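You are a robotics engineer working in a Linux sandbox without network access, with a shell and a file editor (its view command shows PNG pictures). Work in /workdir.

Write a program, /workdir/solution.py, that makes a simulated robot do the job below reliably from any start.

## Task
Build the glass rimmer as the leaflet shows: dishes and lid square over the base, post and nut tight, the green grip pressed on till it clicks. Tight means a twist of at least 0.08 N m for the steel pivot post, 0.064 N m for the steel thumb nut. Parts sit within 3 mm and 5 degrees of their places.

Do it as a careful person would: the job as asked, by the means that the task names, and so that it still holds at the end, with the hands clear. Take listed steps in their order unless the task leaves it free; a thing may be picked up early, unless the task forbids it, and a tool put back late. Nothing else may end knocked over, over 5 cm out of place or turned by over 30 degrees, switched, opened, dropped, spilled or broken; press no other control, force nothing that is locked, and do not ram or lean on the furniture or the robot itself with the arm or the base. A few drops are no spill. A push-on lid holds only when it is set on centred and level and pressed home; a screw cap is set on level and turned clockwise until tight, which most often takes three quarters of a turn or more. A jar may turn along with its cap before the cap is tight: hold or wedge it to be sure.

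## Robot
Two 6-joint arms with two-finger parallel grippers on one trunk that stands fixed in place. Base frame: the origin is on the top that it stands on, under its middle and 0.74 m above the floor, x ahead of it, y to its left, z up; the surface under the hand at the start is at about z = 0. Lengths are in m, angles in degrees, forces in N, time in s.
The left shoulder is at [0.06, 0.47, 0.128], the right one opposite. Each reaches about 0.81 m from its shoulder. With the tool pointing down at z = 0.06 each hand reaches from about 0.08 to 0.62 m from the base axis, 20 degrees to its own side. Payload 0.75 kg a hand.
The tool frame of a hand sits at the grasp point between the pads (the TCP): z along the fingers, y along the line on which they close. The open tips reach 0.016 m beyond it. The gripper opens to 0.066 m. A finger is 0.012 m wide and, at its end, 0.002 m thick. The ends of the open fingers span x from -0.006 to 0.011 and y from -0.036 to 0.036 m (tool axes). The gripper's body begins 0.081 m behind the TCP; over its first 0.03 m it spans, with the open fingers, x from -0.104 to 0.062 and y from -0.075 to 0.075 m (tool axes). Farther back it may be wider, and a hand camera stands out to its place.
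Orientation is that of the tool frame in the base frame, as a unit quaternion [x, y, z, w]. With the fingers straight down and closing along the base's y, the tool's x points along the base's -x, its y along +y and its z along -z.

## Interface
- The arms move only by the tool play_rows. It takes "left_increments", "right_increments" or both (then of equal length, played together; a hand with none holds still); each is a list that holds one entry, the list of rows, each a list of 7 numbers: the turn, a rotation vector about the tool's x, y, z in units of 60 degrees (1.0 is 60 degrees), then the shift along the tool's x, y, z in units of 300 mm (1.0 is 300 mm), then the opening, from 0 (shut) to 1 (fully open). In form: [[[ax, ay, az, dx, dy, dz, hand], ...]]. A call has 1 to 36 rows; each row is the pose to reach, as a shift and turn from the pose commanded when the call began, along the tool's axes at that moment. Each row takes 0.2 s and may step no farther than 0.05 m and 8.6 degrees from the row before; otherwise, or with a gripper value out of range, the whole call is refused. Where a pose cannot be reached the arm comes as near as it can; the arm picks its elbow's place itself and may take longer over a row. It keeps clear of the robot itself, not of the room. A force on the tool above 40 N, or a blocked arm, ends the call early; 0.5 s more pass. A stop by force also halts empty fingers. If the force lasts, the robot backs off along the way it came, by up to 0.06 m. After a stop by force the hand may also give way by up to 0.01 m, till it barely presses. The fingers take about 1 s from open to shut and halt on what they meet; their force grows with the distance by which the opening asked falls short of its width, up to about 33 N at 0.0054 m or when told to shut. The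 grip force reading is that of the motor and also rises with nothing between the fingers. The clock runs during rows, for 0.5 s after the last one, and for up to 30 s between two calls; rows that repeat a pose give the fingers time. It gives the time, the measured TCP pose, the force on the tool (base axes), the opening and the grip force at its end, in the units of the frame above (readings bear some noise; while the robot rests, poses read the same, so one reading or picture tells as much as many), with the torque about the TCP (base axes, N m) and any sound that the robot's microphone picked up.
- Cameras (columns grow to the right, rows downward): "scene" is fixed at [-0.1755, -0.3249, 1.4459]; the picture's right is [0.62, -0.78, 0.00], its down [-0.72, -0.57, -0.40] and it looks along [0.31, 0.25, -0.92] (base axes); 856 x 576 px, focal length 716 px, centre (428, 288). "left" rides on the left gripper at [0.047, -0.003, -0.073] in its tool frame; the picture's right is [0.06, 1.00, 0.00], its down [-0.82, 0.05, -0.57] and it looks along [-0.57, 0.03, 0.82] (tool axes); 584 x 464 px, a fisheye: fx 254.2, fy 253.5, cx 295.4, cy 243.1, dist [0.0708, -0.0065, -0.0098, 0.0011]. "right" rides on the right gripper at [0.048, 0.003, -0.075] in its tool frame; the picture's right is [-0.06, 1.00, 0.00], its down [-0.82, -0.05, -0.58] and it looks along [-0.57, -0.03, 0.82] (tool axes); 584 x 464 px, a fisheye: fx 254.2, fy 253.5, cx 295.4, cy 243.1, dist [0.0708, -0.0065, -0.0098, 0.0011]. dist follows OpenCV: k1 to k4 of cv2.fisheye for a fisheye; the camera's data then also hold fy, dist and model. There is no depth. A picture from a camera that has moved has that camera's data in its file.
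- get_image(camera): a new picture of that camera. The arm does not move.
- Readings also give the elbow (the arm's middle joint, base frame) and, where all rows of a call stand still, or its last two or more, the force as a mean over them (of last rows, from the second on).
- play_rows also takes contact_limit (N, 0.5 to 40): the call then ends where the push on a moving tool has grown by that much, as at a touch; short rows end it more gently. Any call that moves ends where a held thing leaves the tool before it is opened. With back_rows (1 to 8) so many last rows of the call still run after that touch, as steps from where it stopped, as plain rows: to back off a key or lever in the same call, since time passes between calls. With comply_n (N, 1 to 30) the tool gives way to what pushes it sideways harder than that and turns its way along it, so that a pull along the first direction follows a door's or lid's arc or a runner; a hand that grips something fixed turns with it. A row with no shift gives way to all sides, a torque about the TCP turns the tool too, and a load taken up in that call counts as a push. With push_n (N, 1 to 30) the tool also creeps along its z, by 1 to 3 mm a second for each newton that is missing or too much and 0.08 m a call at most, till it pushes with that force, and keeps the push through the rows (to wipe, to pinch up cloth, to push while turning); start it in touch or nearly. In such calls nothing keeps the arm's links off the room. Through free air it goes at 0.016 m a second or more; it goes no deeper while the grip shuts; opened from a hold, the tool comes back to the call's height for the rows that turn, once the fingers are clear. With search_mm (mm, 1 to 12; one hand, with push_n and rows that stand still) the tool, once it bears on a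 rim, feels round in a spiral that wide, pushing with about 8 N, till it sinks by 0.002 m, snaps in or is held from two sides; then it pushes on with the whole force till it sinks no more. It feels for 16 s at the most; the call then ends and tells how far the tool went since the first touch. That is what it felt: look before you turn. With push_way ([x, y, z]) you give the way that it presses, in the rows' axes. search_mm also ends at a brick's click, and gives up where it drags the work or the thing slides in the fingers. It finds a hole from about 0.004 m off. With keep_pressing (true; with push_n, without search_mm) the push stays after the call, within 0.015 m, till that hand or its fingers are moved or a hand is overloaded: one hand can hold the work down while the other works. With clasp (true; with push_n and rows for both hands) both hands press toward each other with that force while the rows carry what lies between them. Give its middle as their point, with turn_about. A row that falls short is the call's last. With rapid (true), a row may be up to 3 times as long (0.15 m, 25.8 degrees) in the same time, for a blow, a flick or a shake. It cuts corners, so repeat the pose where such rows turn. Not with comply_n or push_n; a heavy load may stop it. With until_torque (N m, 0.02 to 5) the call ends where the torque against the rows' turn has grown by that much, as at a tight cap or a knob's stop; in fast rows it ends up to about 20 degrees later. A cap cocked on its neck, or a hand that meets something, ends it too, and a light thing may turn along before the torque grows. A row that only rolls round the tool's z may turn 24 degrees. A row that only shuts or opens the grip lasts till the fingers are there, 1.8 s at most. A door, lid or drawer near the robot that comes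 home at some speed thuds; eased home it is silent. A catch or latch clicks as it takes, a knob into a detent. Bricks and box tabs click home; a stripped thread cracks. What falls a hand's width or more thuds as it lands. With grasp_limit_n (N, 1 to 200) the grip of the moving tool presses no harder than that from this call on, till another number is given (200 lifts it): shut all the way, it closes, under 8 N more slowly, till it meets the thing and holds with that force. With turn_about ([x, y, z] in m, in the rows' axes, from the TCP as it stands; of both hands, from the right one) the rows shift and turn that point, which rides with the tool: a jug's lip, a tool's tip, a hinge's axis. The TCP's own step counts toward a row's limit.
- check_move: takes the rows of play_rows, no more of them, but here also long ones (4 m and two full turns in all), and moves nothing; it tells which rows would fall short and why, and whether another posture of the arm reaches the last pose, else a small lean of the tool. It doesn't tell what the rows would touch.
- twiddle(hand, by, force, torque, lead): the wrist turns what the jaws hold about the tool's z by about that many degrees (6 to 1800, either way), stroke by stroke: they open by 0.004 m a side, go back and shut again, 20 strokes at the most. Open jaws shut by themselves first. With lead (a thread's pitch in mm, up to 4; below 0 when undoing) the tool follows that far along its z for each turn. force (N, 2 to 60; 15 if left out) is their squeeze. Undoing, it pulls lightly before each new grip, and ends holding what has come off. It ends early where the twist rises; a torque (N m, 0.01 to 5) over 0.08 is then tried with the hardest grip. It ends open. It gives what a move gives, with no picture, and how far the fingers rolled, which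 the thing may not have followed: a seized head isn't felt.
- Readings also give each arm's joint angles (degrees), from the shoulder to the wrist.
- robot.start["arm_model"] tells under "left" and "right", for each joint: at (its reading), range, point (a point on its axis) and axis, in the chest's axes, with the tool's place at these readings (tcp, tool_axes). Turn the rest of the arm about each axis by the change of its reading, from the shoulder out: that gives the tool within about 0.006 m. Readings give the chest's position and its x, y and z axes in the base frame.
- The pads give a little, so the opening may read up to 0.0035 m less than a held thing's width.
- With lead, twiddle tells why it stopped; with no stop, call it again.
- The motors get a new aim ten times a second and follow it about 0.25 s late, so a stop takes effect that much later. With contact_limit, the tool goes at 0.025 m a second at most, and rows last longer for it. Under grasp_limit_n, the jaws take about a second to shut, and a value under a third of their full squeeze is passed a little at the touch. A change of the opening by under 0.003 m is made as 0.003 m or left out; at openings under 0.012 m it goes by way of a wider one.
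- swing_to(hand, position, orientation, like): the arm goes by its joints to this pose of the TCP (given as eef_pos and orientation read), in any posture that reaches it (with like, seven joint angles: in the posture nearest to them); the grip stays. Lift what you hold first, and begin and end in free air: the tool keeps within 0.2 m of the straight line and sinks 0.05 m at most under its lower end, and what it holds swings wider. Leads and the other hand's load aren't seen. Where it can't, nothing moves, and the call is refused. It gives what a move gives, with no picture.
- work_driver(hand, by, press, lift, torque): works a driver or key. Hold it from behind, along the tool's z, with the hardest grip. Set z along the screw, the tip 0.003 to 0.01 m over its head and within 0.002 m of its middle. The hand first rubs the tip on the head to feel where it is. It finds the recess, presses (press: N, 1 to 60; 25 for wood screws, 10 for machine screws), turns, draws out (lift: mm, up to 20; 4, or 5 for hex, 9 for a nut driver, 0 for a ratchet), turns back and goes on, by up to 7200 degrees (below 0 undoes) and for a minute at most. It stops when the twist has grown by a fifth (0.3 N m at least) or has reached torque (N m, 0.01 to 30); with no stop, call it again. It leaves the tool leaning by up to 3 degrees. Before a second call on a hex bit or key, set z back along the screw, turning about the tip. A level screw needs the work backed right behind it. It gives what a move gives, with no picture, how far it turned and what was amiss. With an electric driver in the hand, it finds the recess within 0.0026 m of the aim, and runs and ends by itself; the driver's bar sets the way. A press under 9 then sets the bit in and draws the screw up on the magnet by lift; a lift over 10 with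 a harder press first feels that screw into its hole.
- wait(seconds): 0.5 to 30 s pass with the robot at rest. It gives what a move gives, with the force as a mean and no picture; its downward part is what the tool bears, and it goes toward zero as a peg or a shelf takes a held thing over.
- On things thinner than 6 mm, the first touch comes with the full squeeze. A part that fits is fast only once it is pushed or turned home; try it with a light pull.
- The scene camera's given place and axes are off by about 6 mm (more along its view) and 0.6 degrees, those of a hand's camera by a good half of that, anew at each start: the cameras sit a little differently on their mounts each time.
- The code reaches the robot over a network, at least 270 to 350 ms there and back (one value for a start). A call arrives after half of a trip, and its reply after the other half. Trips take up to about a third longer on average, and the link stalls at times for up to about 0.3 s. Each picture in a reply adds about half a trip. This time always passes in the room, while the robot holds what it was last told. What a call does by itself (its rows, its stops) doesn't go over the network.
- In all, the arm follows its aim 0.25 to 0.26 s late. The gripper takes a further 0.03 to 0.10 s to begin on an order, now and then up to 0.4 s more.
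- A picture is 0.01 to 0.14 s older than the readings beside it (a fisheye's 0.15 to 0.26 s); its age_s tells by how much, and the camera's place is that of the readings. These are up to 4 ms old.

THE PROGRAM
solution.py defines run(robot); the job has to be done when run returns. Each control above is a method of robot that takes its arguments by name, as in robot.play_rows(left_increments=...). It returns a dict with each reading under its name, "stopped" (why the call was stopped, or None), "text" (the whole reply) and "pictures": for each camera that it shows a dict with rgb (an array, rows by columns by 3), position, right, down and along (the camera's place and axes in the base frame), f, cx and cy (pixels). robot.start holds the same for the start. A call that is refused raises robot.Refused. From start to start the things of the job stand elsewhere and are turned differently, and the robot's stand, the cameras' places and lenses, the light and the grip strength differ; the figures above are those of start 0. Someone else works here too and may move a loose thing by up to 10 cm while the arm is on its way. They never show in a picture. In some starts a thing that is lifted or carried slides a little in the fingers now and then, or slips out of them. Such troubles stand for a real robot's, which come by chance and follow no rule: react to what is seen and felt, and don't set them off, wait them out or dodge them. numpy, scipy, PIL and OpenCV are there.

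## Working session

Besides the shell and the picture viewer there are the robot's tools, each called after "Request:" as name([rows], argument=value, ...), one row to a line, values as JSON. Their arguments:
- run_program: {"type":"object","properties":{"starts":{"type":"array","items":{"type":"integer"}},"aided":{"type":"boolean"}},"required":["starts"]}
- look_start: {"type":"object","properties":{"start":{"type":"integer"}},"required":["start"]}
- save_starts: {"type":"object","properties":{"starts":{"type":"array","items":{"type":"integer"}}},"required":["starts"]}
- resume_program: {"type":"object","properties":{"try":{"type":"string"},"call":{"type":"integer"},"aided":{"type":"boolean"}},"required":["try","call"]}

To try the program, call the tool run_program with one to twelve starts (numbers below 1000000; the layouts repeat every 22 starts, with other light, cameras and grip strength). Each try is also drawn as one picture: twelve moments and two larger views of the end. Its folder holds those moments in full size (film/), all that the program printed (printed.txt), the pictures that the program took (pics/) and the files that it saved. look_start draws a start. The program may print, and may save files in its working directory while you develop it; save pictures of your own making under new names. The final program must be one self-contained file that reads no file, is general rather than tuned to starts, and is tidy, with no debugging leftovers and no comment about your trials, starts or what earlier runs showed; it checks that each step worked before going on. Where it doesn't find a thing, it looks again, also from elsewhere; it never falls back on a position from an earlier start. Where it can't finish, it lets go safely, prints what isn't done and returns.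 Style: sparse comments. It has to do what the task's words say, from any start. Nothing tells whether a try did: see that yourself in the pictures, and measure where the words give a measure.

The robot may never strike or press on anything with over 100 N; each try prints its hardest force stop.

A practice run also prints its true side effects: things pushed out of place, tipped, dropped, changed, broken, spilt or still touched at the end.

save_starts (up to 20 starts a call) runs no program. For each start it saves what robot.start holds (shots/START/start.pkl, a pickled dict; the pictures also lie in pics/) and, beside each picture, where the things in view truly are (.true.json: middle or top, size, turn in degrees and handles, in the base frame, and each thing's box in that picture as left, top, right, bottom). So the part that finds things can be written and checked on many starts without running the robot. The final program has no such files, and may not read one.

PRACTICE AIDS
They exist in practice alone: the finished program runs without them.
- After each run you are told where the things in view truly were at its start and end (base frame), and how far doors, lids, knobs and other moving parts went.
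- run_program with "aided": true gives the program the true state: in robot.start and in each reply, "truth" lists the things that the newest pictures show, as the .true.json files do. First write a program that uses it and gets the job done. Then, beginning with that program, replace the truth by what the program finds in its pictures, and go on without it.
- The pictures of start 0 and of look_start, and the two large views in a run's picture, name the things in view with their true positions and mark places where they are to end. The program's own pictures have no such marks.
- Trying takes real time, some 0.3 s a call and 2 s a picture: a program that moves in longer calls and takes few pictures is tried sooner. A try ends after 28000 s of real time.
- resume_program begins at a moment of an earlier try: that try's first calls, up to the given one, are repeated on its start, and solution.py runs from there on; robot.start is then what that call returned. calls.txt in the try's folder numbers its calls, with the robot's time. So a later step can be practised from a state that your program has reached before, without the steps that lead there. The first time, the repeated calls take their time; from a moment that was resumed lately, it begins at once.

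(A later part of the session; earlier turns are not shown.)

```bash
cd /workdir && cat src/a_core.py src/b_vision.py src/c_shapes.py
```

```text
"""Builds the glass rimmer with two soft arms, guided by their hand cameras."""
from itertools import product

import numpy as np
import cv2
from scipy import ndimage
from scipy.spatial.distance import cdist
from scipy.spatial.transform import Rotation

EX, EY, EZ = np.eye(3)
DEG = np.pi / 180
AREA = (0.0, 0.62), (-0.62, 0.575)


class Trouble(Exception):
    pass


# ---------------------------------------------------------------- geometry

def rot(vec):
    return cv2.Rodrigues(np.asarray(vec, float))[0]


def rotvec(R):
    return Rotation.from_matrix(R).as_rotvec()


def frame(R=None, p=(0, 0, 0)):
    T = np.eye(4)
    if R is not None:
        T[:3, :3] = R
    T[:3, 3] = p
    return T


def inv(T):
    return frame(T[:3, :3].T, -T[:3, :3].T @ T[:3, 3])


def apply(T, points):
    return np.asarray(points, float) @ T[:3, :3].T + T[:3, 3]


def shifted(T, d):
    return frame(T[:3, :3], T[:3, 3] + d)


def turned(T, vec, about):
    R = rot(vec)
    return frame(R @ T[:3, :3], about + R @ (T[:3, 3] - about))


def norm(v):
    return float(np.linalg.norm(v))


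def unit(v):
    return np.asarray(v, float) / max(norm(v), 1e-12)


def wrap(a):
    return (a + np.pi) % (2 * np.pi) - np.pi


def heading(a):
    return np.array([np.cos(a), np.sin(a), 0.0])


def yaw_of(T):
    return float(np.arctan2(T[1, 0] - T[0, 1], T[0, 0] + T[1, 1]))


def hand_yaw(T):
    return float(np.arctan2(-T[0, 1], T[1, 1]))


def tilt_of(T):
    return float(np.arccos(np.clip(T[2, 2], -1, 1)))


def swing(a, b):
    """The shortest turn that takes direction a to direction b."""
    c = np.cross(a, b)
    return unit(c) * np.arctan2(norm(c), np.dot(a, b))


def upright(p, yaw=0.0):
    return frame(rot(EZ * yaw), p)


def down(p, yaw=0.0, pitch=0.0):
    """Tool pose with the fingers down; the camera looks, and pitch leans them, towards yaw."""
    return frame(rot(EZ * yaw) @ rot(EY * (np.pi - pitch)), p)


def gap(A, B):
    return np.r_[B[:3, 3] - A[:3, 3], rotvec(B[:3, :3] @ A[:3, :3].T)]


def nudged(T, step):
    return frame(rot(step[3:]) @ T[:3, :3], T[:3, 3] + step[:3])


def lever(offset):
    """Takes a small shift and turn at one point to those at another, so far off."""
    L = np.eye(6)
    L[:3, 3:] = np.cross(np.eye(3), offset).T
    return L


def doubts(across, up, tilt, turn):
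    return np.diag([across, across, up, tilt, tilt, turn]) ** 2


class Chain:
    """Kinematics of one arm."""

    JOINTS = [0, 1, 3, 4, 5, 6]

    def __init__(self, start, side):
        model = start["arm_model"][side]
        chest = frame(np.array(start["chest axes"]).T, start["chest position"])
        pick = lambda key: np.array(model[key], float)[self.JOINTS]
        self.zero = pick("at") * DEG
        self.limits = pick("range") * DEG
        self.points = apply(chest, pick("point"))
        self.axes = np.array([unit(chest[:3, :3] @ a) for a in pick("axis")])
        self.tool = chest @ frame(Rotation.from_matrix(np.array(model["tool_axes"]).T).as_matrix(), model["tcp"])
        self.spin = np.sign(self.axes[5] @ self.tool[:3, 2])

    def forward(self, q):
        R, t = np.eye(3), np.zeros(3)
        axes, points = np.empty((6, 3)), np.empty((6, 3))
        for i in range(6):
            axes[i], points[i] = R @ self.axes[i], R @ self.points[i] + t
            R = R @ rot(self.axes[i] * (q[i] - self.zero[i]))
            t = points[i] - R @ self.points[i]
        T = frame(R, t) @ self.tool
        return T, np.vstack([np.cross(axes, T[:3, 3] - points).T, axes.T])

    def inverse(self, T, q):
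        q = np.array(q, float)
        for _ in range(40):
            now, J = self.forward(q)
            e = gap(now, T)
            if np.abs(e).max() < 2e-6:
                return q
            step = np.linalg.solve(J.T @ J + 1e-6 * np.eye(6), J.T @ e)
            q += step * min(1.0, 0.5 / np.abs(step).max())
        return None


# ---------------------------------------------------------------- pictures

class Shot:
    """A fisheye picture. pose is the camera's place; hidden marks pixels that show no scene."""

    def __init__(self, picture):
        self.rgb = np.asarray(picture["rgb"])
        axes = np.array([picture[k] for k in ("right", "down", "along")], float).T
        self.pose = frame(Rotation.from_matrix(axes).as_matrix(), picture["position"])
        self.focal = np.array([picture["f"], picture.get("fy", picture["f"])], float)
        self.centre = np.array([picture["cx"], picture["cy"]], float) - 0.5
        self.dist = np.array(picture["dist"], float) if picture.get("model") == "fisheye" else None
        self.size = np.array(self.rgb.shape[1::-1])
        self.tone = np.sqrt(self.rgb.astype(np.float32) + 6) * 16
        self.hidden = np.zeros(self.rgb.shape[:2], np.uint8)
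        self.layers = {}

    def bend(self, angle):
        a2, k = angle * angle, self.dist
        return angle * (1 + a2 * (k[0] + a2 * (k[1] + a2 * (k[2] + a2 * k[3]))))

    def pixels(self, local):
        if self.dist is None:
            return local[..., :2] / np.maximum(local[..., 2:], 1e-6) * self.focal + self.centre
        r = np.maximum(np.hypot(local[..., 0], local[..., 1]), 1e-9)
        angle = np.minimum(np.arctan2(r, local[..., 2]), 1.5)
        return local[..., :2] * (self.bend(angle) / r)[..., None] * self.focal + self.centre

    def project(self, points):
        return self.pixels(apply(inv(self.pose), points))

    def rays(self, uv):
        m = (np.asarray(uv, float) - self.centre) / self.focal
        r = np.maximum(np.hypot(m[..., 0], m[..., 1]), 1e-9)
        table = np.linspace(0, 1.5, 600)
        angle = np.arctan(r) if self.dist is None else np.interp(r, self.bend(table), table)
        local = np.concatenate([m * (np.sin(angle) / r)[..., None], np.cos(angle)[..., None]], -1)
        return local @ self.pose[:3, :3].T

    def on_level(self, uv, z):
        d, eye = self.rays(uv), self.pose[:3, 3]
        return eye + d * ((z - eye[2]) / np.minimum(d[..., 2], -1e-3))[..., None]

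    def sees(self, uv):
        ij = np.rint(uv).astype(int)
        inside = ((ij >= 2) & (ij < self.size - 2)).all(-1)
        ij = np.clip(ij, 0, self.size - 1)
        return inside & (self.hidden[ij[..., 1], ij[..., 0]] == 0)

    def smooth(self, sigma):
        if sigma not in self.layers:
            self.layers[sigma] = cv2.GaussianBlur(self.tone, (0, 0), sigma)
        return self.layers[sigma]


def sample(image, uv):
    uv = np.asarray(uv, np.float32)
    flat = uv.reshape(-1, 2)
    padded = np.zeros((-(-len(flat) // 1024) * 1024, 2), np.float32)
    padded[:len(flat)] = flat
    out = cv2.remap(image, padded.reshape(-1, 1024, 2), None, cv2.INTER_LINEAR, borderMode=cv2.BORDER_REPLICATE)
    return out.reshape(len(padded), -1)[:len(flat)].reshape(uv.shape[:-1] + image.shape[2:])


class Shape:
    """Edges of a part, and the tubes that can hide them, in its own frame."""

    def __init__(self):
        self.edges = np.zeros((0, 7))
        self.rods = []
        self.tubes = []
        self.lug = None

    def add(self, points, tangents, weight):
        rows = np.c_[points, np.broadcast_to(tangents, points.shape), np.full(len(points), weight)]
        self.edges = np.vstack([self.edges, rows])
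        return self

    def circle(self, x, radius, z, n, weight=1.0, arc=(-180, 180), y=0.0):
        a = (arc[0] + (np.arange(n) + 0.5) / n * (arc[1] - arc[0])) * DEG
        c, s = np.cos(a), np.sin(a)
        return self.add(np.c_[x + radius * c, y + radius * s, np.full(n, z)], np.c_[-s, c, 0 * a], weight)

    def line(self, a, b, n, weight=1.0):
        a, b = np.array(a, float), np.array(b, float)
        return self.add(a + (np.arange(n)[:, None] + 0.5) / n * (b - a), unit(b - a), weight)

    def tube(self, x, inner, outer, low, high, n=0, weight=1.0):
        self.tubes.append((x, inner, outer, low, high))
        if n:
            self.rods.append((x, outer, low, high, n, weight))
        return self

    def join(self, other, T):
        """Takes in another shape that stands upright on this one's x axis."""
        x, _, z = T[:3, 3]
        self.add(apply(T, other.edges[:, :3]), other.edges[:, 3:6] @ T[:3, :3].T, other.edges[:, 6])
        self.rods += [(at + x, radius, low + z, high + z, *rest) for at, radius, low, high, *rest in other.rods]
        self.tubes += [(at + x, inner, outer, low + z, high + z) for at, inner, outer, low, high in other.tubes]

    def balls(self):
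        """Spheres (x, y, z, radius) that stand in for the shape when keeping clear of it."""
        rows = []
        for x, _, outer, low, high in self.tubes:
            if outer > 0.03:
                rows += [(*(heading(a) * (outer - 0.011) + EZ * (low + high) / 2), 0.011) for a in np.arange(18) * 20 * DEG]
            else:
                n = int((high - low) / (2 * outer)) + 1
                rows += [(x, 0, low + (k + 0.5) / n * (high - low), outer) for k in range(n)]
        return np.array(rows)

    def hides(self, points, eye, margin=-0.0004):
        d = eye - points
        dz = np.where(np.abs(d[:, 2]) < 1e-9, 1e-9, d[:, 2])
        flat = np.maximum((d[:, :2] ** 2).sum(1), 1e-12)
        out = np.zeros(len(points), bool)
        for x, inner, outer, low, high in self.tubes:
            ta, tb = (low - margin - points[:, 2]) / dz, (high + margin - points[:, 2]) / dz
            t0, t1 = np.maximum(np.minimum(ta, tb), 0), np.minimum(np.maximum(ta, tb), 1)
            p = points[:, :2] - (x, 0)
            radius = lambda t: np.hypot(*(p + d[:, :2] * t[:, None]).T)
            nearest = radius(np.minimum(np.maximum(-(p * d[:, :2]).sum(1) / flat, t0), t1))
            farthest = np.maximum(radius(t0), radius(t1))
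            out |= (t1 > t0) & (nearest < outer + margin) & (farthest > inner - margin if inner else True)
        return out

    def outline(self, eye):
        rows = [self.edges]
        for x, radius, low, high, n, weight in self.rods:
            dx, dy = eye[0] - x, eye[1]
            half = np.arccos(min(1.0, radius / max(np.hypot(dx, dy), 1e-9)))
            for a in np.arctan2(dy, dx) + np.array([half, -half]):
                block = np.tile([x + radius * np.cos(a), radius * np.sin(a), 0, 0, 0, 1, weight * (half > 0.5)], (n, 1))
                block[:, 2] = low + (np.arange(n) + 0.5) / n * (high - low)
                rows.append(block)
        return np.vstack(rows)


def visible_edges(shot, shape, T, blockers=()):
    """Rows of the shape's edges that the camera can see, with their pixels and normals there."""
    eye = shot.pose[:3, 3]
    local_eye = apply(inv(T), eye)
    rows = shape.outline(local_eye)
    world = apply(T, rows[:, :3])
    uv = shot.project(world)
    along = shot.project(world + rows[:, 3:6] @ T[:3, :3].T * 1e-4) - uv
    normal = along[:, ::-1] * (1, -1) / np.maximum(np.linalg.norm(along, axis=1), 1e-12)[:, None]
    keep = (rows[:, 6] > 0) & shot.sees(uv) & ~shape.hides(rows[:, :3], local_eye)
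    for other, pose in blockers:
        keep &= ~other.hides(apply(inv(pose), world), apply(inv(pose), eye), 0.001)
    return keep, rows, uv, normal


def edge_peaks(shot, uv, normal, reach):
    """Along each normal, in half pixels: where edges lie, and how far each one is trusted."""
    steps = np.arange(-reach - 1, reach + 1.01, 0.5)
    across = uv[:, None] + steps[None, :, None] * normal[:, None]
    side = (normal[:, ::-1] * (1, -1))[:, None]
    image = shot.smooth(0.6)
    colour = (sample(image, across) + sample(image, across + side) + sample(image, across - side)) / 3
    strength = np.linalg.norm(colour[:, 2:] - colour[:, :-2], axis=2) * shot.sees(across)[:, 1:-1]
    a, b, c = strength[:, :-2], strength[:, 1:-1], strength[:, 2:]
    peak = (b > a) & (b >= c) & (a > 0) & (c > 0)
    place = steps[2:-2] + 0.25 * (a - c) / np.minimum(a - 2 * b + c, -1e-6) * peak
    return place, peak * (0.6 * b ** 2 / (b ** 2 + 25) + 0.4 * b / (b + 20))


class Fit:
    """A fitted pose, the share of edges that agree with it, and how strongly they pin it."""

    def __init__(self, pose, score=0.0, seen=0.0, information=None, pull=None):
        self.pose, self.score, self.seen, self.information, self.pull = pose, score, seen, information, pull
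        self.worth = -1.0


def refine(shot, shape, T, doubt, prior, blockers=(), scatter=0.0, blurs=(1.2, 0.8)):
    """Moves the pose till the shape's edges lie on the picture's, from many starts so many pixels apart."""
    keep, rows, uv, normal = visible_edges(shot, shape, T, blockers)
    if keep.sum() < 16:
        return Fit(T)
    weight, uv, normal, world = rows[keep, 6], uv[keep], normal[keep], apply(T, rows[keep, :3])
    slope = ((shot.project(world[:, None] + np.eye(3) * 1e-5) - uv[:, None]) * normal[:, None]).sum(2) / 1e-5
    J = np.c_[slope, np.cross(world - T[:3, 3], slope)]
    outer = (J[:, :, None] * J[:, None]).reshape(-1, 36)
    stiffness, home, reach = np.linalg.inv(doubt), gap(T, prior), 5 + int(4 * scatter)
    place, trust = edge_peaks(shot, uv, normal, reach)
    x = np.zeros((150 if scatter else 1, 6))
    if scatter:
        spread = np.linalg.cholesky(np.linalg.inv(stiffness / 2 + J.T @ J / len(J) / scatter ** 2))
        x[1:] = np.random.default_rng(0).normal(size=x[1:].shape) @ spread.T
    each = np.arange(len(J))
    for blur in blurs:
        merit = trust[:, None] * np.exp(-0.5 * ((place[:, None] - np.arange(-reach, reach + 0.1, 0.5)[:, None]) / blur) ** 2)
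        nearest = merit.argmax(2)
        for _ in range(4):
            now = x @ J.T
            k = nearest[each, np.clip(np.rint(2 * (now + reach)).astype(int), 0, 4 * reach)]
            miss = place[each, k] - now
            w = weight * trust[each, k] * np.exp(-0.5 * (miss / blur) ** 2)
            information, pull = (w @ outer).reshape(-1, 6, 6), (w * miss) @ J
            step = np.linalg.solve(information + stiffness, (pull + (home - x) @ stiffness)[..., None])[..., 0]
            x += step
    worth = w.sum(1) / weight.sum() - 0.002 * (((home - x) @ stiffness) * (home - x)).sum(1)
    i = worth.argmax()
    unmasked = (~shape.hides(shape.edges[:, :3], apply(inv(T), shot.pose[:3, 3]))).sum()
    fit = Fit(nudged(T, x[i]), w[i].sum() / weight.sum(), min(1.0, len(J) / unmasked), information[i], pull[i] - information[i] @ step[i])
    fit.worth = worth[i]
    return fit


def sweep(shot, shape, T, moves, sigma, blockers=()):
    """Edge support for each move (shift and turn) of the pose."""
    keep, rows, uv, normal = visible_edges(shot, shape, T, blockers)
    turning = moves[:, 3:].any()
    rows = rows if turning else rows[keep]
    if len(rows) < 8:
        return np.zeros(len(moves))
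    turns = (Rotation.from_rotvec(moves[:, 3:]).as_matrix() @ T[:3, :3]).transpose(0, 2, 1)
    world = T[:3, 3] + moves[:, None, :3] + rows[:, :3] @ turns
    at, n = shot.project(world), normal[keep]
    if turning:
        n = (shot.project(world + rows[:, 3:6] @ turns * 1e-4) - at)[..., ::-1] * (1, -1)
        n /= np.maximum(np.linalg.norm(n, axis=2, keepdims=True), 1e-12)
    return edge_support(shot, at, n, sigma) @ rows[:, 6] / rows[:, 6].sum()


def edge_support(shot, uv, normal, sigma):
    image = shot.smooth(sigma)
    step = lambda d: np.linalg.norm(sample(image, uv + d * sigma) - sample(image, uv - d * sigma), axis=-1)
    strength = np.maximum(step(normal) - 1.5 * step(normal[..., ::-1] * (1, -1)), 0)
    return strength / (strength + 15) * shot.sees(uv)


def closure(shot, shape, T, blockers=()):
    """Edge support in the outline's weakest direction. A strip between two straight edges has none."""
    keep, rows, uv, normal = visible_edges(shot, shape, T, blockers)
    angle = np.arctan2(normal[keep, 1], normal[keep, 0])
    weight = np.cos(angle - np.arange(8)[:, None] * np.pi / 8) ** 16 * rows[keep, 6]
    return float((weight @ edge_support(shot, uv[keep], normal[keep], 1) / (weight.sum(1) + 1e-9)).min())


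def lattice(*ranges):
    axes = [np.linspace(-r, r, 2 * int(round(r / s)) + 1) for r, s in ranges]
    return np.stack(np.meshgrid(*axes, indexing="ij"), -1).reshape(-1, len(ranges))


# ---------------------------------------------------------------- the gripper and the parts

FULL = 0.066
TIP = np.array([0.003, 0, 0.016])
BLADE = [(-0.002, 0, 0.016), (0.008, 0, 0.016), (0.008, 0.002, 0.016), (-0.027, 0.007, -0.053),
         (0.0185, 0.0052, -0.039), (0.0185, 0.026, -0.039)]
KNUCKLE = [(x, y, z) for y in (0.006, 0.027) for x, z in ((0.0215, -0.041), (0.026, -0.046), (0.026, -0.056), (0.0185, -0.039))]
CARRIAGE = [(x, y, z) for x in (-0.024, 0.021) for y in (0.007, 0.027) for z in (-0.051, -0.08)]


def finger_shape(width):
    s = Shape()
    for side in (1, -1):
        at = lambda x, y, z: (x, side * (y + width / 2), z)
        s.line(at(-0.00254, 0.0002, 0.014), at(-0.02403, 0.00621, -0.045), 24)
        s.line(at(0.00846, 0.00267, 0.014), at(0.01244, 0.01156, -0.006), 16)
        s.line(at(-0.001, 0, 0.016), at(0.007, 0, 0.016), 8)
    return s


def gripper_mask(shot, tool, width):
    mask = np.zeros(shot.rgb.shape[:2], np.uint8)
    pieces = [(np.array(p) + (0, width / 2, 0)) * (1, side, 1) for p in (BLADE, KNUCKLE, CARRIAGE) for side in (1, -1)]
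    t = np.linspace(0, 1, 9)[:, None, None, None]
    for p in pieces:
        uv = shot.project(apply(tool, (p[:, None] * t + p[None] * (1 - t)).reshape(-1, 3)))
        cv2.fillConvexPoly(mask, cv2.convexHull(np.rint(uv).astype(np.int32)), 1)
    v, u = np.indices(mask.shape)
    mask[(np.hypot(u - shot.centre[0], v - shot.centre[1]) > 290) | (v > shot.centre[1] + 175)] = 1
    return cv2.dilate(mask, cv2.getStructuringElement(cv2.MORPH_ELLIPSE, (7, 7)))


RIM, ARM_LENGTH, EYE = 0.06, 0.082, 0.0145
PIVOT = np.array([ARM_LENGTH, 0, 0])


def ring_shape(x, radius, height, arc=180, rods=0):
    """A ring that fits the post. Its bore is chamfered."""
    s = Shape().tube(x, 0.0076, radius, 0.001, height - 0.001, rods).tube(x, 0.0086, radius, 0, height)
    for z, inward in ((0, 0.001), (height, -0.001)):
        s.circle(x, radius, z + 0.2 * inward, 28, 1.3, (-arc, arc))
        s.circle(x, 0.0076, z + inward, 14, 0.6).circle(x, 0.0086, z, 14, 0.6)
    return s


def eye_shape(height):
    s = ring_shape(ARM_LENGTH, EYE, height, 138).tube(0.065, 0, 0.0088, 0, height)
    for z in (0, height):
        for y in (-0.009, 0.009):
            s.line((RIM, y, z), (0.07, y, z), 4)
    return s


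def dish_shape():
    s = eye_shape(0.01).tube(0, 0.057, RIM, 0, 0.022, 4).tube(0, 0, RIM, 0, 0.003)
    return s.circle(0, RIM, 0.022, 90).circle(0, 0.0572, 0.022, 50, 0.6).circle(0, 0.0596, 0, 70, 1, (12, 348))


def lid_shape():
    s = eye_shape(0.007).tube(0, 0, RIM, 0, 0.004).tube(0, 0, 0.0108, 0.004, 0.016, 3, 0.5)
    s.tube(0, 0, 0.0048, 0.016, 0.025, 3, 0.5).circle(0, 0.0042, 0.026, 8, 0.5)
    s.circle(0, 0.0108, 0.016, 16, 0.5).circle(0, 0.0108, 0.004, 16, 0.5)
    return s.circle(0, RIM, 0.004, 90, 1, (12, 348)).circle(0, RIM, 0.0003, 70, 1, (12, 348))


def base_shape():
    s = Shape().circle(0, RIM, 0.026, 90).circle(0, 0.0573, 0.026, 40, 0.5).circle(0, 0.0595, 0, 70, 1, (24, 336))
    s.circle(0, 0.0569, 0.0074, 40, 0.4)
    half, end, corner = 0.019, 0.1, 0.015
    for z in (0, 0.006):
        for side in (-1, 1):
            s.line((RIM, side * half, z), (end - corner, side * half, z), 8)
            s.circle(end - corner, corner, z, 7, 1, (0, 90 * side), side * (half - corner))
        s.line((end, corner - half, z), (end, half - corner, z), 3)
    s.tube(0.081, 0, 0.0185, 0, 0.006).tube(0.068, 0, 0.0185, 0, 0.006)
    s.tube(ARM_LENGTH, 0, 0.004, 0.006, 0.0168, 4).circle(ARM_LENGTH, 0.0035, 0.0173, 10)
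    return s.tube(0, 0.0573, RIM, 0, 0.026, 4).tube(0, 0, RIM, 0, 0.006)


def post_shape():
    s = Shape().tube(0, 0, 0.012, 0, 0.019, 4, 0.5).circle(0, 0.0119, 0, 20, 0.5).circle(0, 0.012, 0.019, 30)
    s.tube(0, 0, 0.007, 0.02, 0.0917, 14, 0.6).circle(0, 0.007, 0.02, 12).circle(0, 0.007, 0.0917, 20)
    s.tube(0, 0, 0.004, 0.093, 0.1056, 4).circle(0, 0.004, 0.1056, 12, 0.6)
    return s.circle(0, 0.0063, 0.093, 14, 0.6).circle(0, 0.003, 0.107, 10, 0.6)


def sponge_shape():
    s = Shape().tube(0, 0.026, 0.052, 0, 0.017, 3).circle(0, 0.052, 0.017, 70).circle(0, 0.0518, 0, 70)
    return s.circle(0, 0.026, 0.017, 35).circle(0, 0.026, 0, 35, 0.5)


def nut_shape():
    s = Shape().tube(0, 0.0043, 0.0147, 0.0035, 0.017, 3, 0.6).tube(0, 0.0043, 0.011, 0, 0.0035)
    s.circle(0, 0.0147, 0.017, 36).circle(0, 0.0147, 0.0035, 36, 0.6).circle(0, 0.011, 0, 20, 0.5)
    return s.circle(0, 0.0043, 0.017, 18).circle(0, 0.0043, 0, 18)


def grip_shape():
    s = Shape().tube(0, 0, 0.0137, 0.006, 0.018, 4).tube(0, 0, 0.011, 0, 0.006)
    s.circle(0, 0.0137, 0.018, 36).circle(0, 0.0137, 0.006, 36, 0.7)
    return s.circle(0, 0.011, 0, 24).circle(0, 0.0048, 0, 14)


# Ranges of log(red / green), log(green / blue) and brightness against the surroundings.
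COLOURS = {"black": ((-0.2, 0.2), (-0.4, 0.2), (0, 1.15)), "white": ((-0.15, 0.15), (-0.2, 0.2), (0.8, 9)),
           "pink": ((0.25, 0.72), (-0.45, 0.08), (0.4, 9)), "red": ((0.68, 3), (-0.4, 0.5), (0.1, 9)),
           "yellow": ((-0.1, 0.25), (0.27, 3), (0.4, 9)), "green": ((-3, -0.1), (0.25, 3), (0.1, 9)),
           "brass": ((0.08, 0.7), (0.2, 3), (0.1, 9)), "steel": ((-0.2, 0.2), (-0.35, 0.22), (0.2, 9))}


class Part:
    """A part's measures and what is known of its place. Its frame lies at the middle of its underside."""

    def __init__(self, name, shape, radius, height, core, seat):
        self.name, self.shape, self.radius, self.height, self.seat = name, shape, radius, height, seat
        self.colour, self.kind = name.split()
        self.core = Shape().circle(0, *core, 24).edges[:, :3]
        self.eyed, self.small, self.soft = self.kind in ("base", "dish", "lid"), radius < 0.03, self.kind == "sponge"
        self.balls = shape.balls()
        self.middle = EZ * (0.018 if self.kind == "post" else height / 2 if self.small else height)
        self.pose = self.hold = None
        self.lost, self.fitted, self.done, self.seen = True, False, False, False
        if self.eyed:
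            shape.lug = Shape()
            shape.lug.edges = shape.edges[(shape.edges[:, 0] > RIM + 0.002) & (shape.edges[:, 2] > 0.001)]


def rimmer_parts():
    """The parts in the leaflet's order, each with the height at which it sits in the end."""
    dish = lambda colour, seat: Part(f"{colour} dish", dish_shape(), RIM, 0.022, (0.04, 0.002), seat)
    spacer = lambda seat: Part("brass spacer", ring_shape(0, 0.013, 0.012, rods=3), 0.013, 0.012, (0.0103, 0.007), seat)
    return [Part("black base", base_shape(), RIM, 0.026, (0.04, 0.004), 0),
            Part("steel post", post_shape(), 0.012, 0.107, (0.0095, 0.019), 0.0075),
            Part("yellow sponge", sponge_shape(), 0.052, 0.017, (0.039, 0.01), 0.006),
            dish("white", 0.026), spacer(0.036), dish("pink", 0.048), spacer(0.058), dish("red", 0.07), spacer(0.08),
            Part("black lid", lid_shape(), RIM, 0.004, (0.04, 0.002), 0.092),
            Part("steel nut", nut_shape(), 0.0147, 0.017, (0.009, 0.015), 0.101),
            Part("green grip", grip_shape(), 0.0137, 0.02, (0.008, 0.01), 0.108)]
```

```bash
cd /workdir && cat src/d_arm.py src/e_map.py
```

```text
# ---------------------------------------------------------------- the arms

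class Arm:
    """One soft arm. Poses are true ones: the readings, corrected by what the camera has shown."""

    def __init__(self, robot, side):
        self.robot, self.side = robot, side
        self.chain = Chain(robot.start, side)
        self.errors = np.zeros(16)
        self.sign = 1 if side == "left" else -1
        self.mount = self.held = None
        self.read(robot.start)
        self.command, self.grip = self.q.copy(), min(1.0, self.width / FULL)
        self.sag = np.array([-0.1, -0.6, -0.1, 0.5, 0, -0.2]) * DEG
        self.play = np.array([0.35, 0.7, 0.35, 0.15, 0.25, 0.25]) * DEG
        self.unsure = np.ones(6, bool)

    def read(self, reply):
        get = lambda key: reply[f"{self.side}_{key}"]
        self.reading = frame(Rotation.from_quat(get("orientation")).as_matrix(), get("eef_pos"))
        rough = np.array(get("joint angles"))[Chain.JOINTS] * DEG
        fine = self.chain.inverse(self.reading, rough)
        self.q = rough if fine is None or np.abs(fine - rough).max() > DEG else fine
        self.width, self.force, self.reply = get("grip_width"), np.array(get("force")), reply

    def influence(self, q):
        """How offsets, bending under gravity and passing errors change each joint's angle."""
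        T, J = self.chain.forward(q)
        moment = lambda back: -(J[2] + np.cross(J[3:].T, -back * T[:3, 2])[:, 2])
        hand, wrist = moment(0.1), moment(0.2)
        load = np.r_[0, (hand[1:3] + wrist[1:3]) / 2, hand[3:5], 0]
        return np.c_[np.eye(6), np.diag(load)[:, 1:5], np.eye(6)]

    def true_joints(self, q):
        return q + self.influence(q) @ self.errors

    def tool(self, q=None):
        return self.chain.forward(self.true_joints(self.q if q is None else q))[0]

    def solve(self, T, guess=None):
        """Joint readings that put the tool at T, or None."""
        if guess is None:
            out = T[:3, 3] - 0.2 * T[:3, 2] - self.chain.points[0]
            guess = np.array([np.arctan2(out[1], out[0]) * self.chain.axes[0][2], 0.2, 1.5, 0, 1.5, 0])
            guess[5] = rotvec(self.chain.forward(guess)[0][:3, :3].T @ T[:3, :3])[2] * self.chain.spin
            guess = self.chain.inverse(T, guess)
            if guess is None:
                return None
            guess = wrap(guess)
        true = self.chain.inverse(T, guess)
        if true is None:
            return None
        q = true - self.influence(true - self.influence(true) @ self.errors) @ self.errors
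        inside = (q > self.chain.limits[:, 0] + 3 * DEG).all() and (q < self.chain.limits[:, 1] - 3 * DEG).all()
        return q if inside and q[4] > 12 * DEG and abs(q[3]) < 80 * DEG else None

    def play_rows(self, rows, **options):
        self.read(self.robot.play_rows(**{f"{self.side}_increments": [rows]}, **options))
        if self.reply["stopped"] and "push_n" not in options:
            self.lose_command()
            raise Trouble(f"the {self.side} arm stopped: {self.reply['stopped']}")

    def send(self, commands, **options):
        """Plays joint commands as rows of the tool."""
        poses, last = [], self.command
        for c in commands:
            step = gap(self.chain.forward(last)[0], self.chain.forward(c)[0])
            n = int(max(norm(step[:3]) / 0.045, norm(step[3:]) / (8.2 * DEG))) + 1
            poses += [last + (c - last) * (k + 1) / n for k in range(n)]
            last = c
        for i in range(0, len(poses), 36):
            origin = inv(self.chain.forward(self.command)[0])
            moves = [origin @ self.chain.forward(c)[0] for c in poses[i:i + 36]]
            self.play_rows([[float(v) for v in (*rotvec(D[:3, :3]) / DEG / 60, *D[:3, 3] / 0.3, self.grip)] for D in moves], **options)
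            self.command = poses[i:i + 36][-1]

    def rolled(self):
        return self.command[5] * self.chain.spin

    def roll(self, angle):
        """Turns the last joint alone, clockwise as seen from above. Returns the torque against it."""
        turns = np.linspace(0, angle, int(abs(angle) / (23 * DEG)) + 2)[1:] / DEG / 60
        self.play_rows([[0, 0, float(a), 0, 0, 0, self.grip] for a in turns])
        self.command = self.command + np.eye(6)[5] * angle * self.chain.spin
        return self.reply[f"{self.side}_wrist_torque"][2]

    def lose_command(self):
        self.command = self.q.copy()
        self.unsure[:] = True

    def follow(self, path):
        """Leads each joint along the path by as much as its friction makes it trail."""
        lead, last, commands = self.command - self.q, self.q, []
        way, run = np.zeros(6), np.zeros(6)
        while len(commands) < len(path) or np.abs(wanted - lead).max() > 1e-4:
            q = path[min(len(commands), len(path) - 1)]
            moving = np.abs(q - last) > 0.002 * DEG
            run = np.where(moving & (np.sign(q - last) != way), 0, run) + np.abs(q - last)
            way = np.where(moving, np.sign(q - last), way)
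            wanted = np.where(way != 0, self.sag + way * self.play, lead)
            lead = lead + np.clip(wanted - lead, -0.35 * DEG, 0.35 * DEG)
            commands.append(q + lead)
            last = q
        before = self.q
        self.send(commands)
        return way * ((np.abs(self.q - before) > 0.15 * DEG) & (run > 0.15 * DEG))

    def learn(self, way):
        surprise = np.clip(self.command - self.q - self.sag - way * self.play, -2 * DEG, 2 * DEG) * np.abs(way)
        self.sag += surprise * np.where(self.unsure, 0.9, 0.4)
        self.play = np.clip(self.play + 0.15 * way * surprise * ~self.unsure, 0.05 * DEG, 1.1 * DEG)
        self.unsure &= way == 0

    def line(self, goal, speed, point=(0, 0, 0), begin=None):
        """Joint readings that take a point which rides with the tool to the goal, in an arc round the shoulder."""
        begin, end = self.q if begin is None else begin, self.solve(goal)
        if end is None:
            raise Trouble(f"the {self.side} arm can't reach {np.round(goal[:3, 3], 2)}")
        a, b = (apply(T, point) - self.chain.points[0] for T in (self.tool(begin), goal))
        n = int(1.5 * max(norm(b - a) / (0.2 * speed), np.abs(end - begin).max() / (7.5 * DEG))) + 3
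        a, b = (np.array([np.arctan2(p[1], p[0]), norm(p[:2]), p[2]]) for p in (a, b))
        path = []
        for t in (1 - np.cos(np.linspace(0, np.pi, n + 1)[1:-1])) / 2:
            guess, (angle, radius, z) = begin + t * (end - begin), a + t * (b - a)
            R = self.tool(guess)[:3, :3]
            q = self.solve(frame(R, self.chain.points[0] + heading(angle) * radius + EZ * z - R @ point), guess)
            path.append(guess if q is None else q)
        return path + [end]

    def move(self, goal, speed=0.2, point=(0, 0, 0)):
        for _ in range(3):
            way = self.follow(self.line(goal, speed, point))
            miss = gap(self.tool(), goal)
            if norm(miss[:3]) < 0.02 and norm(miss[3:]) < 6 * DEG:
                return self.learn(way)
            self.command = self.q + self.sag + way * self.play
            self.unsure[:] = True
        raise Trouble(f"the {self.side} arm doesn't get to {np.round(goal[:3, 3], 2)}")

    def rise(self, height, speed=0.06):
        self.move(shifted(self.tool(), EZ * height), speed)

    def push(self, goal, speed=0.02):
        """Goes towards the goal, expecting that something may be in the way."""
        self.follow(self.line(goal, speed))

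    def feel(self, force, width):
        """Presses down, feeling round for a hole. True if something clicked."""
        way = [float(v) for v in -self.tool()[2, :3]]
        self.play_rows([[0, 0, 0, 0, 0, 0, self.grip]] * 10, push_n=force, search_mm=width, push_way=way)
        heard = [line for line in self.reply["text"].split("\n") if line.startswith("heard")]
        if not self.reply["stopped"]:
            pose = {key: self.reply[f"{self.side}_{name}"] for key, name in (("position", "eef_pos"), ("orientation", "orientation"))}
            self.read(self.robot.swing_to(hand=self.side, **pose, like=self.reply[f"{self.side}_joint angles"]))
        self.lose_command()
        return any("snap" in line or "click" in line for line in heard)

    def settle(self, goal, across=0.0007, height=0.0015, lean=0.8 * DEG, point=(0, 0, 0)):
        """Closes the last millimetres, moving as few joints as will do, since each one sticks and slips."""
        scale = np.array([across, across, height, lean, lean, lean])
        jitter = np.array([0.05, 0.15, 0.2, 0.2, 0.15, 0.2]) * DEG
        creep = np.zeros(6)
        for _ in range(8):
            T, J = self.chain.forward(self.true_joints(self.q))
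            L = lever(T[:3, :3] @ point) / scale[:, None]
            miss, J = L @ gap(T, goal), L @ J
            if max(norm(miss[:2]), abs(miss[2]), norm(miss[3:5]), abs(miss[5])) < 1:
                return True
            plans = []
            for code in range(1, 64):
                use = np.array([code >> j & 1 for j in range(6)], bool)
                step = np.zeros(6)
                step[use] = np.linalg.lstsq(J[:, use], miss, rcond=None)[0]
                plans.append((norm(miss - J @ step) ** 2 + norm(J[:, use] * jitter[use]) ** 2, code, step))
            step = min(plans)[2]
            way, before = np.sign(step), self.q
            lead = self.sag + way * (self.play - 0.05 * DEG)
            held = self.command - self.q
            lead = np.where((creep == way) & (way * (held - lead) > -np.abs(step)), held - 0.5 * step + way * 0.05 * DEG, lead)
            target = np.where(way != 0, self.q + step + lead, self.command)
            n = int(np.clip(np.abs(target - self.command).max() / (0.3 * DEG), 2, 8))
            begin = self.command
            self.send([begin + (target - begin) * np.sin(np.pi / 2 * (k + 1) / n) for k in range(n)])
            moved = way * (self.q - before) > 0.1 * DEG
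            creep = way * ~moved
            self.learn(way * moved)
        return False

    def open(self, width):
        if abs(width - self.grip * FULL) > 0.001:
            self.grip = float(np.clip(width / FULL, 0, 1))
            self.send([self.command] * int(2 + 5 * abs(width - self.width) / FULL))

    def shut(self, force=200):
        self.grip = 0.0
        self.send([self.command] * 4, grasp_limit_n=force)

    def picture(self):
        return self.robot.get_image(camera=self.side)["pictures"][self.side]


# ---------------------------------------------------------------- where things are

class Map:
    """A Kalman filter over the errors of both arms and the poses of the parts."""

    PASSING = np.array([0.1, 0.1, 0.15, 0.25, 0.25, 0.25]) * DEG

    def __init__(self, arms, parts):
        self.arms, self.parts = arms, parts
        for i, arm in enumerate(arms):
            arm.slot = np.arange(19) + 19 * i
        for i, part in enumerate(parts):
            part.slot = np.arange(6) + 19 * len(arms) + 6 * i
        doubt = np.r_[np.array([1.3, 1.2, 1, 2.5, 2, 2.8]) * DEG, [0.03] * 4, self.PASSING, [0.3 * DEG] * 3]
        self.P = np.diag(np.r_[np.tile(doubt, len(arms)), np.ones(6 * len(parts))] ** 2)
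        self.last = {a.side: a.q for a in arms}

    def fit_mount(self, arm, picture):
        """Finds how the camera sits on the hand from the outline of the open fingers."""
        shot, shape = Shot(picture), finger_shape(arm.width)
        shot.pose = inv(arm.reading) @ shot.pose
        moves = np.pad(lattice((0.012, 0.0015), (0.009, 0.0015), (0.015, 0.0015)), ((0, 0), (0, 3)))
        rough = frame(None, moves[sweep(shot, shape, np.eye(4), moves, 2).argmax(), :3])
        fit = search(shot, shape, rough, np.diag([0.003] * 3 + [0.004] * 3) ** 2)
        arm.mount = inv(fit.pose) @ shot.pose
        return fit.score > 0.75

    def shoot(self, arm):
        shot = Shot(arm.picture())
        kept = 0.98 * np.exp(-norm(arm.q - self.last[arm.side]) / (120 * DEG))
        self.last[arm.side], i = arm.q, arm.slot[10:16]
        arm.errors[10:] *= kept
        self.P[i] *= kept
        self.P[:, i] *= kept
        self.P[i, i] += (1 - kept ** 2) * self.PASSING ** 2
        shot.arm, shot.pose = arm, arm.tool() @ arm.mount
        shot.hidden = gripper_mask(shot, arm.tool(), arm.width)
        if arm.held:
            arm.held.pose = arm.tool() @ arm.held.hold
        return shot

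    def put(self, part, pose, doubt, fitted=False):
        """Starts a part's estimate afresh. A fitted part rides with the base, and its doubt is relative to that."""
        self.carry(part, pose)
        part.lost, part.fitted = False, fitted
        self.P[part.slot], self.P[:, part.slot] = 0, 0
        self.loosen(part, doubt)

    def carry(self, part, pose):
        for other in self.parts:
            if other.fitted and part is self.parts[0]:
                other.pose = pose @ inv(part.pose) @ other.pose
        part.pose = pose

    def loosen(self, part, doubt):
        self.P[np.ix_(part.slot, part.slot)] += doubt

    def link(self, arm, part):
        """How each unknown moves the part as the arm's camera sees it."""
        point, base = part.pose[:3, 3], self.parts[0]
        T, J = arm.chain.forward(arm.true_joints(arm.q))
        mount = np.vstack([np.cross(T[:3, :3].T, T[:3, 3] - apply(T, TIP)).T, T[:3, :3]])
        H = np.zeros((6, len(self.P)))
        H[:, arm.slot] = -lever(point - T[:3, 3]) @ np.c_[J @ arm.influence(arm.q), mount]
        H[:, part.slot] = np.eye(6)
        if part.fitted:
            H[:, base.slot] = lever(point - base.pose[:3, 3])
        return H

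    def doubt(self, arm, part):
        H = self.link(arm, part)
        return 1.5 * H @ self.P @ H.T + doubts(0.001, 0.001, DEG, DEG)

    def own_doubt(self, part):
        return 1.5 * self.P[np.ix_(part.slot, part.slot)] * part.fitted + doubts(0.0005, 0.0005, 0.3 * DEG, 0.3 * DEG)

    def absorb(self, shot, part, fit):
        """Takes in a fit of the part. Edges are never quite true, least of all for a small thing's distance."""
        H = self.link(shot.arm, part)
        ray = fit.pose[:3, 3] - shot.pose[:3, 3]
        size = max(part.radius, 0.3 * part.height)
        floor = np.diag([0.0002] * 3 + [0.0035 * norm(ray) / size] * 3) ** 2
        floor[:3, :3] += np.outer(ray, ray) * (0.4 * norm(ray) / (size * shot.focal[0])) ** 2
        soften = np.linalg.inv(np.eye(6) + fit.information @ floor)
        information = soften @ fit.information
        evidence = soften @ (fit.information @ gap(part.pose, fit.pose) + fit.pull)
        gain = self.P @ H.T @ np.linalg.inv(np.eye(6) + information @ H @ self.P @ H.T)
        self.P = self.P - gain @ information @ H @ self.P
        self.P = (self.P + self.P.T) / 2
        self.shift(gain @ evidence)
        shot.pose = shot.arm.tool() @ shot.arm.mount
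        if shot.arm.held:
            shot.arm.held.pose = shot.arm.tool() @ shot.arm.held.hold

    def shift(self, step):
        for arm in self.arms:
            d = step[arm.slot]
            arm.errors += d[:16]
            arm.mount = turned(arm.mount, d[16:], TIP)
        for part in self.parts:
            if part.pose is not None:
                self.carry(part, nudged(part.pose, step[part.slot]))
```

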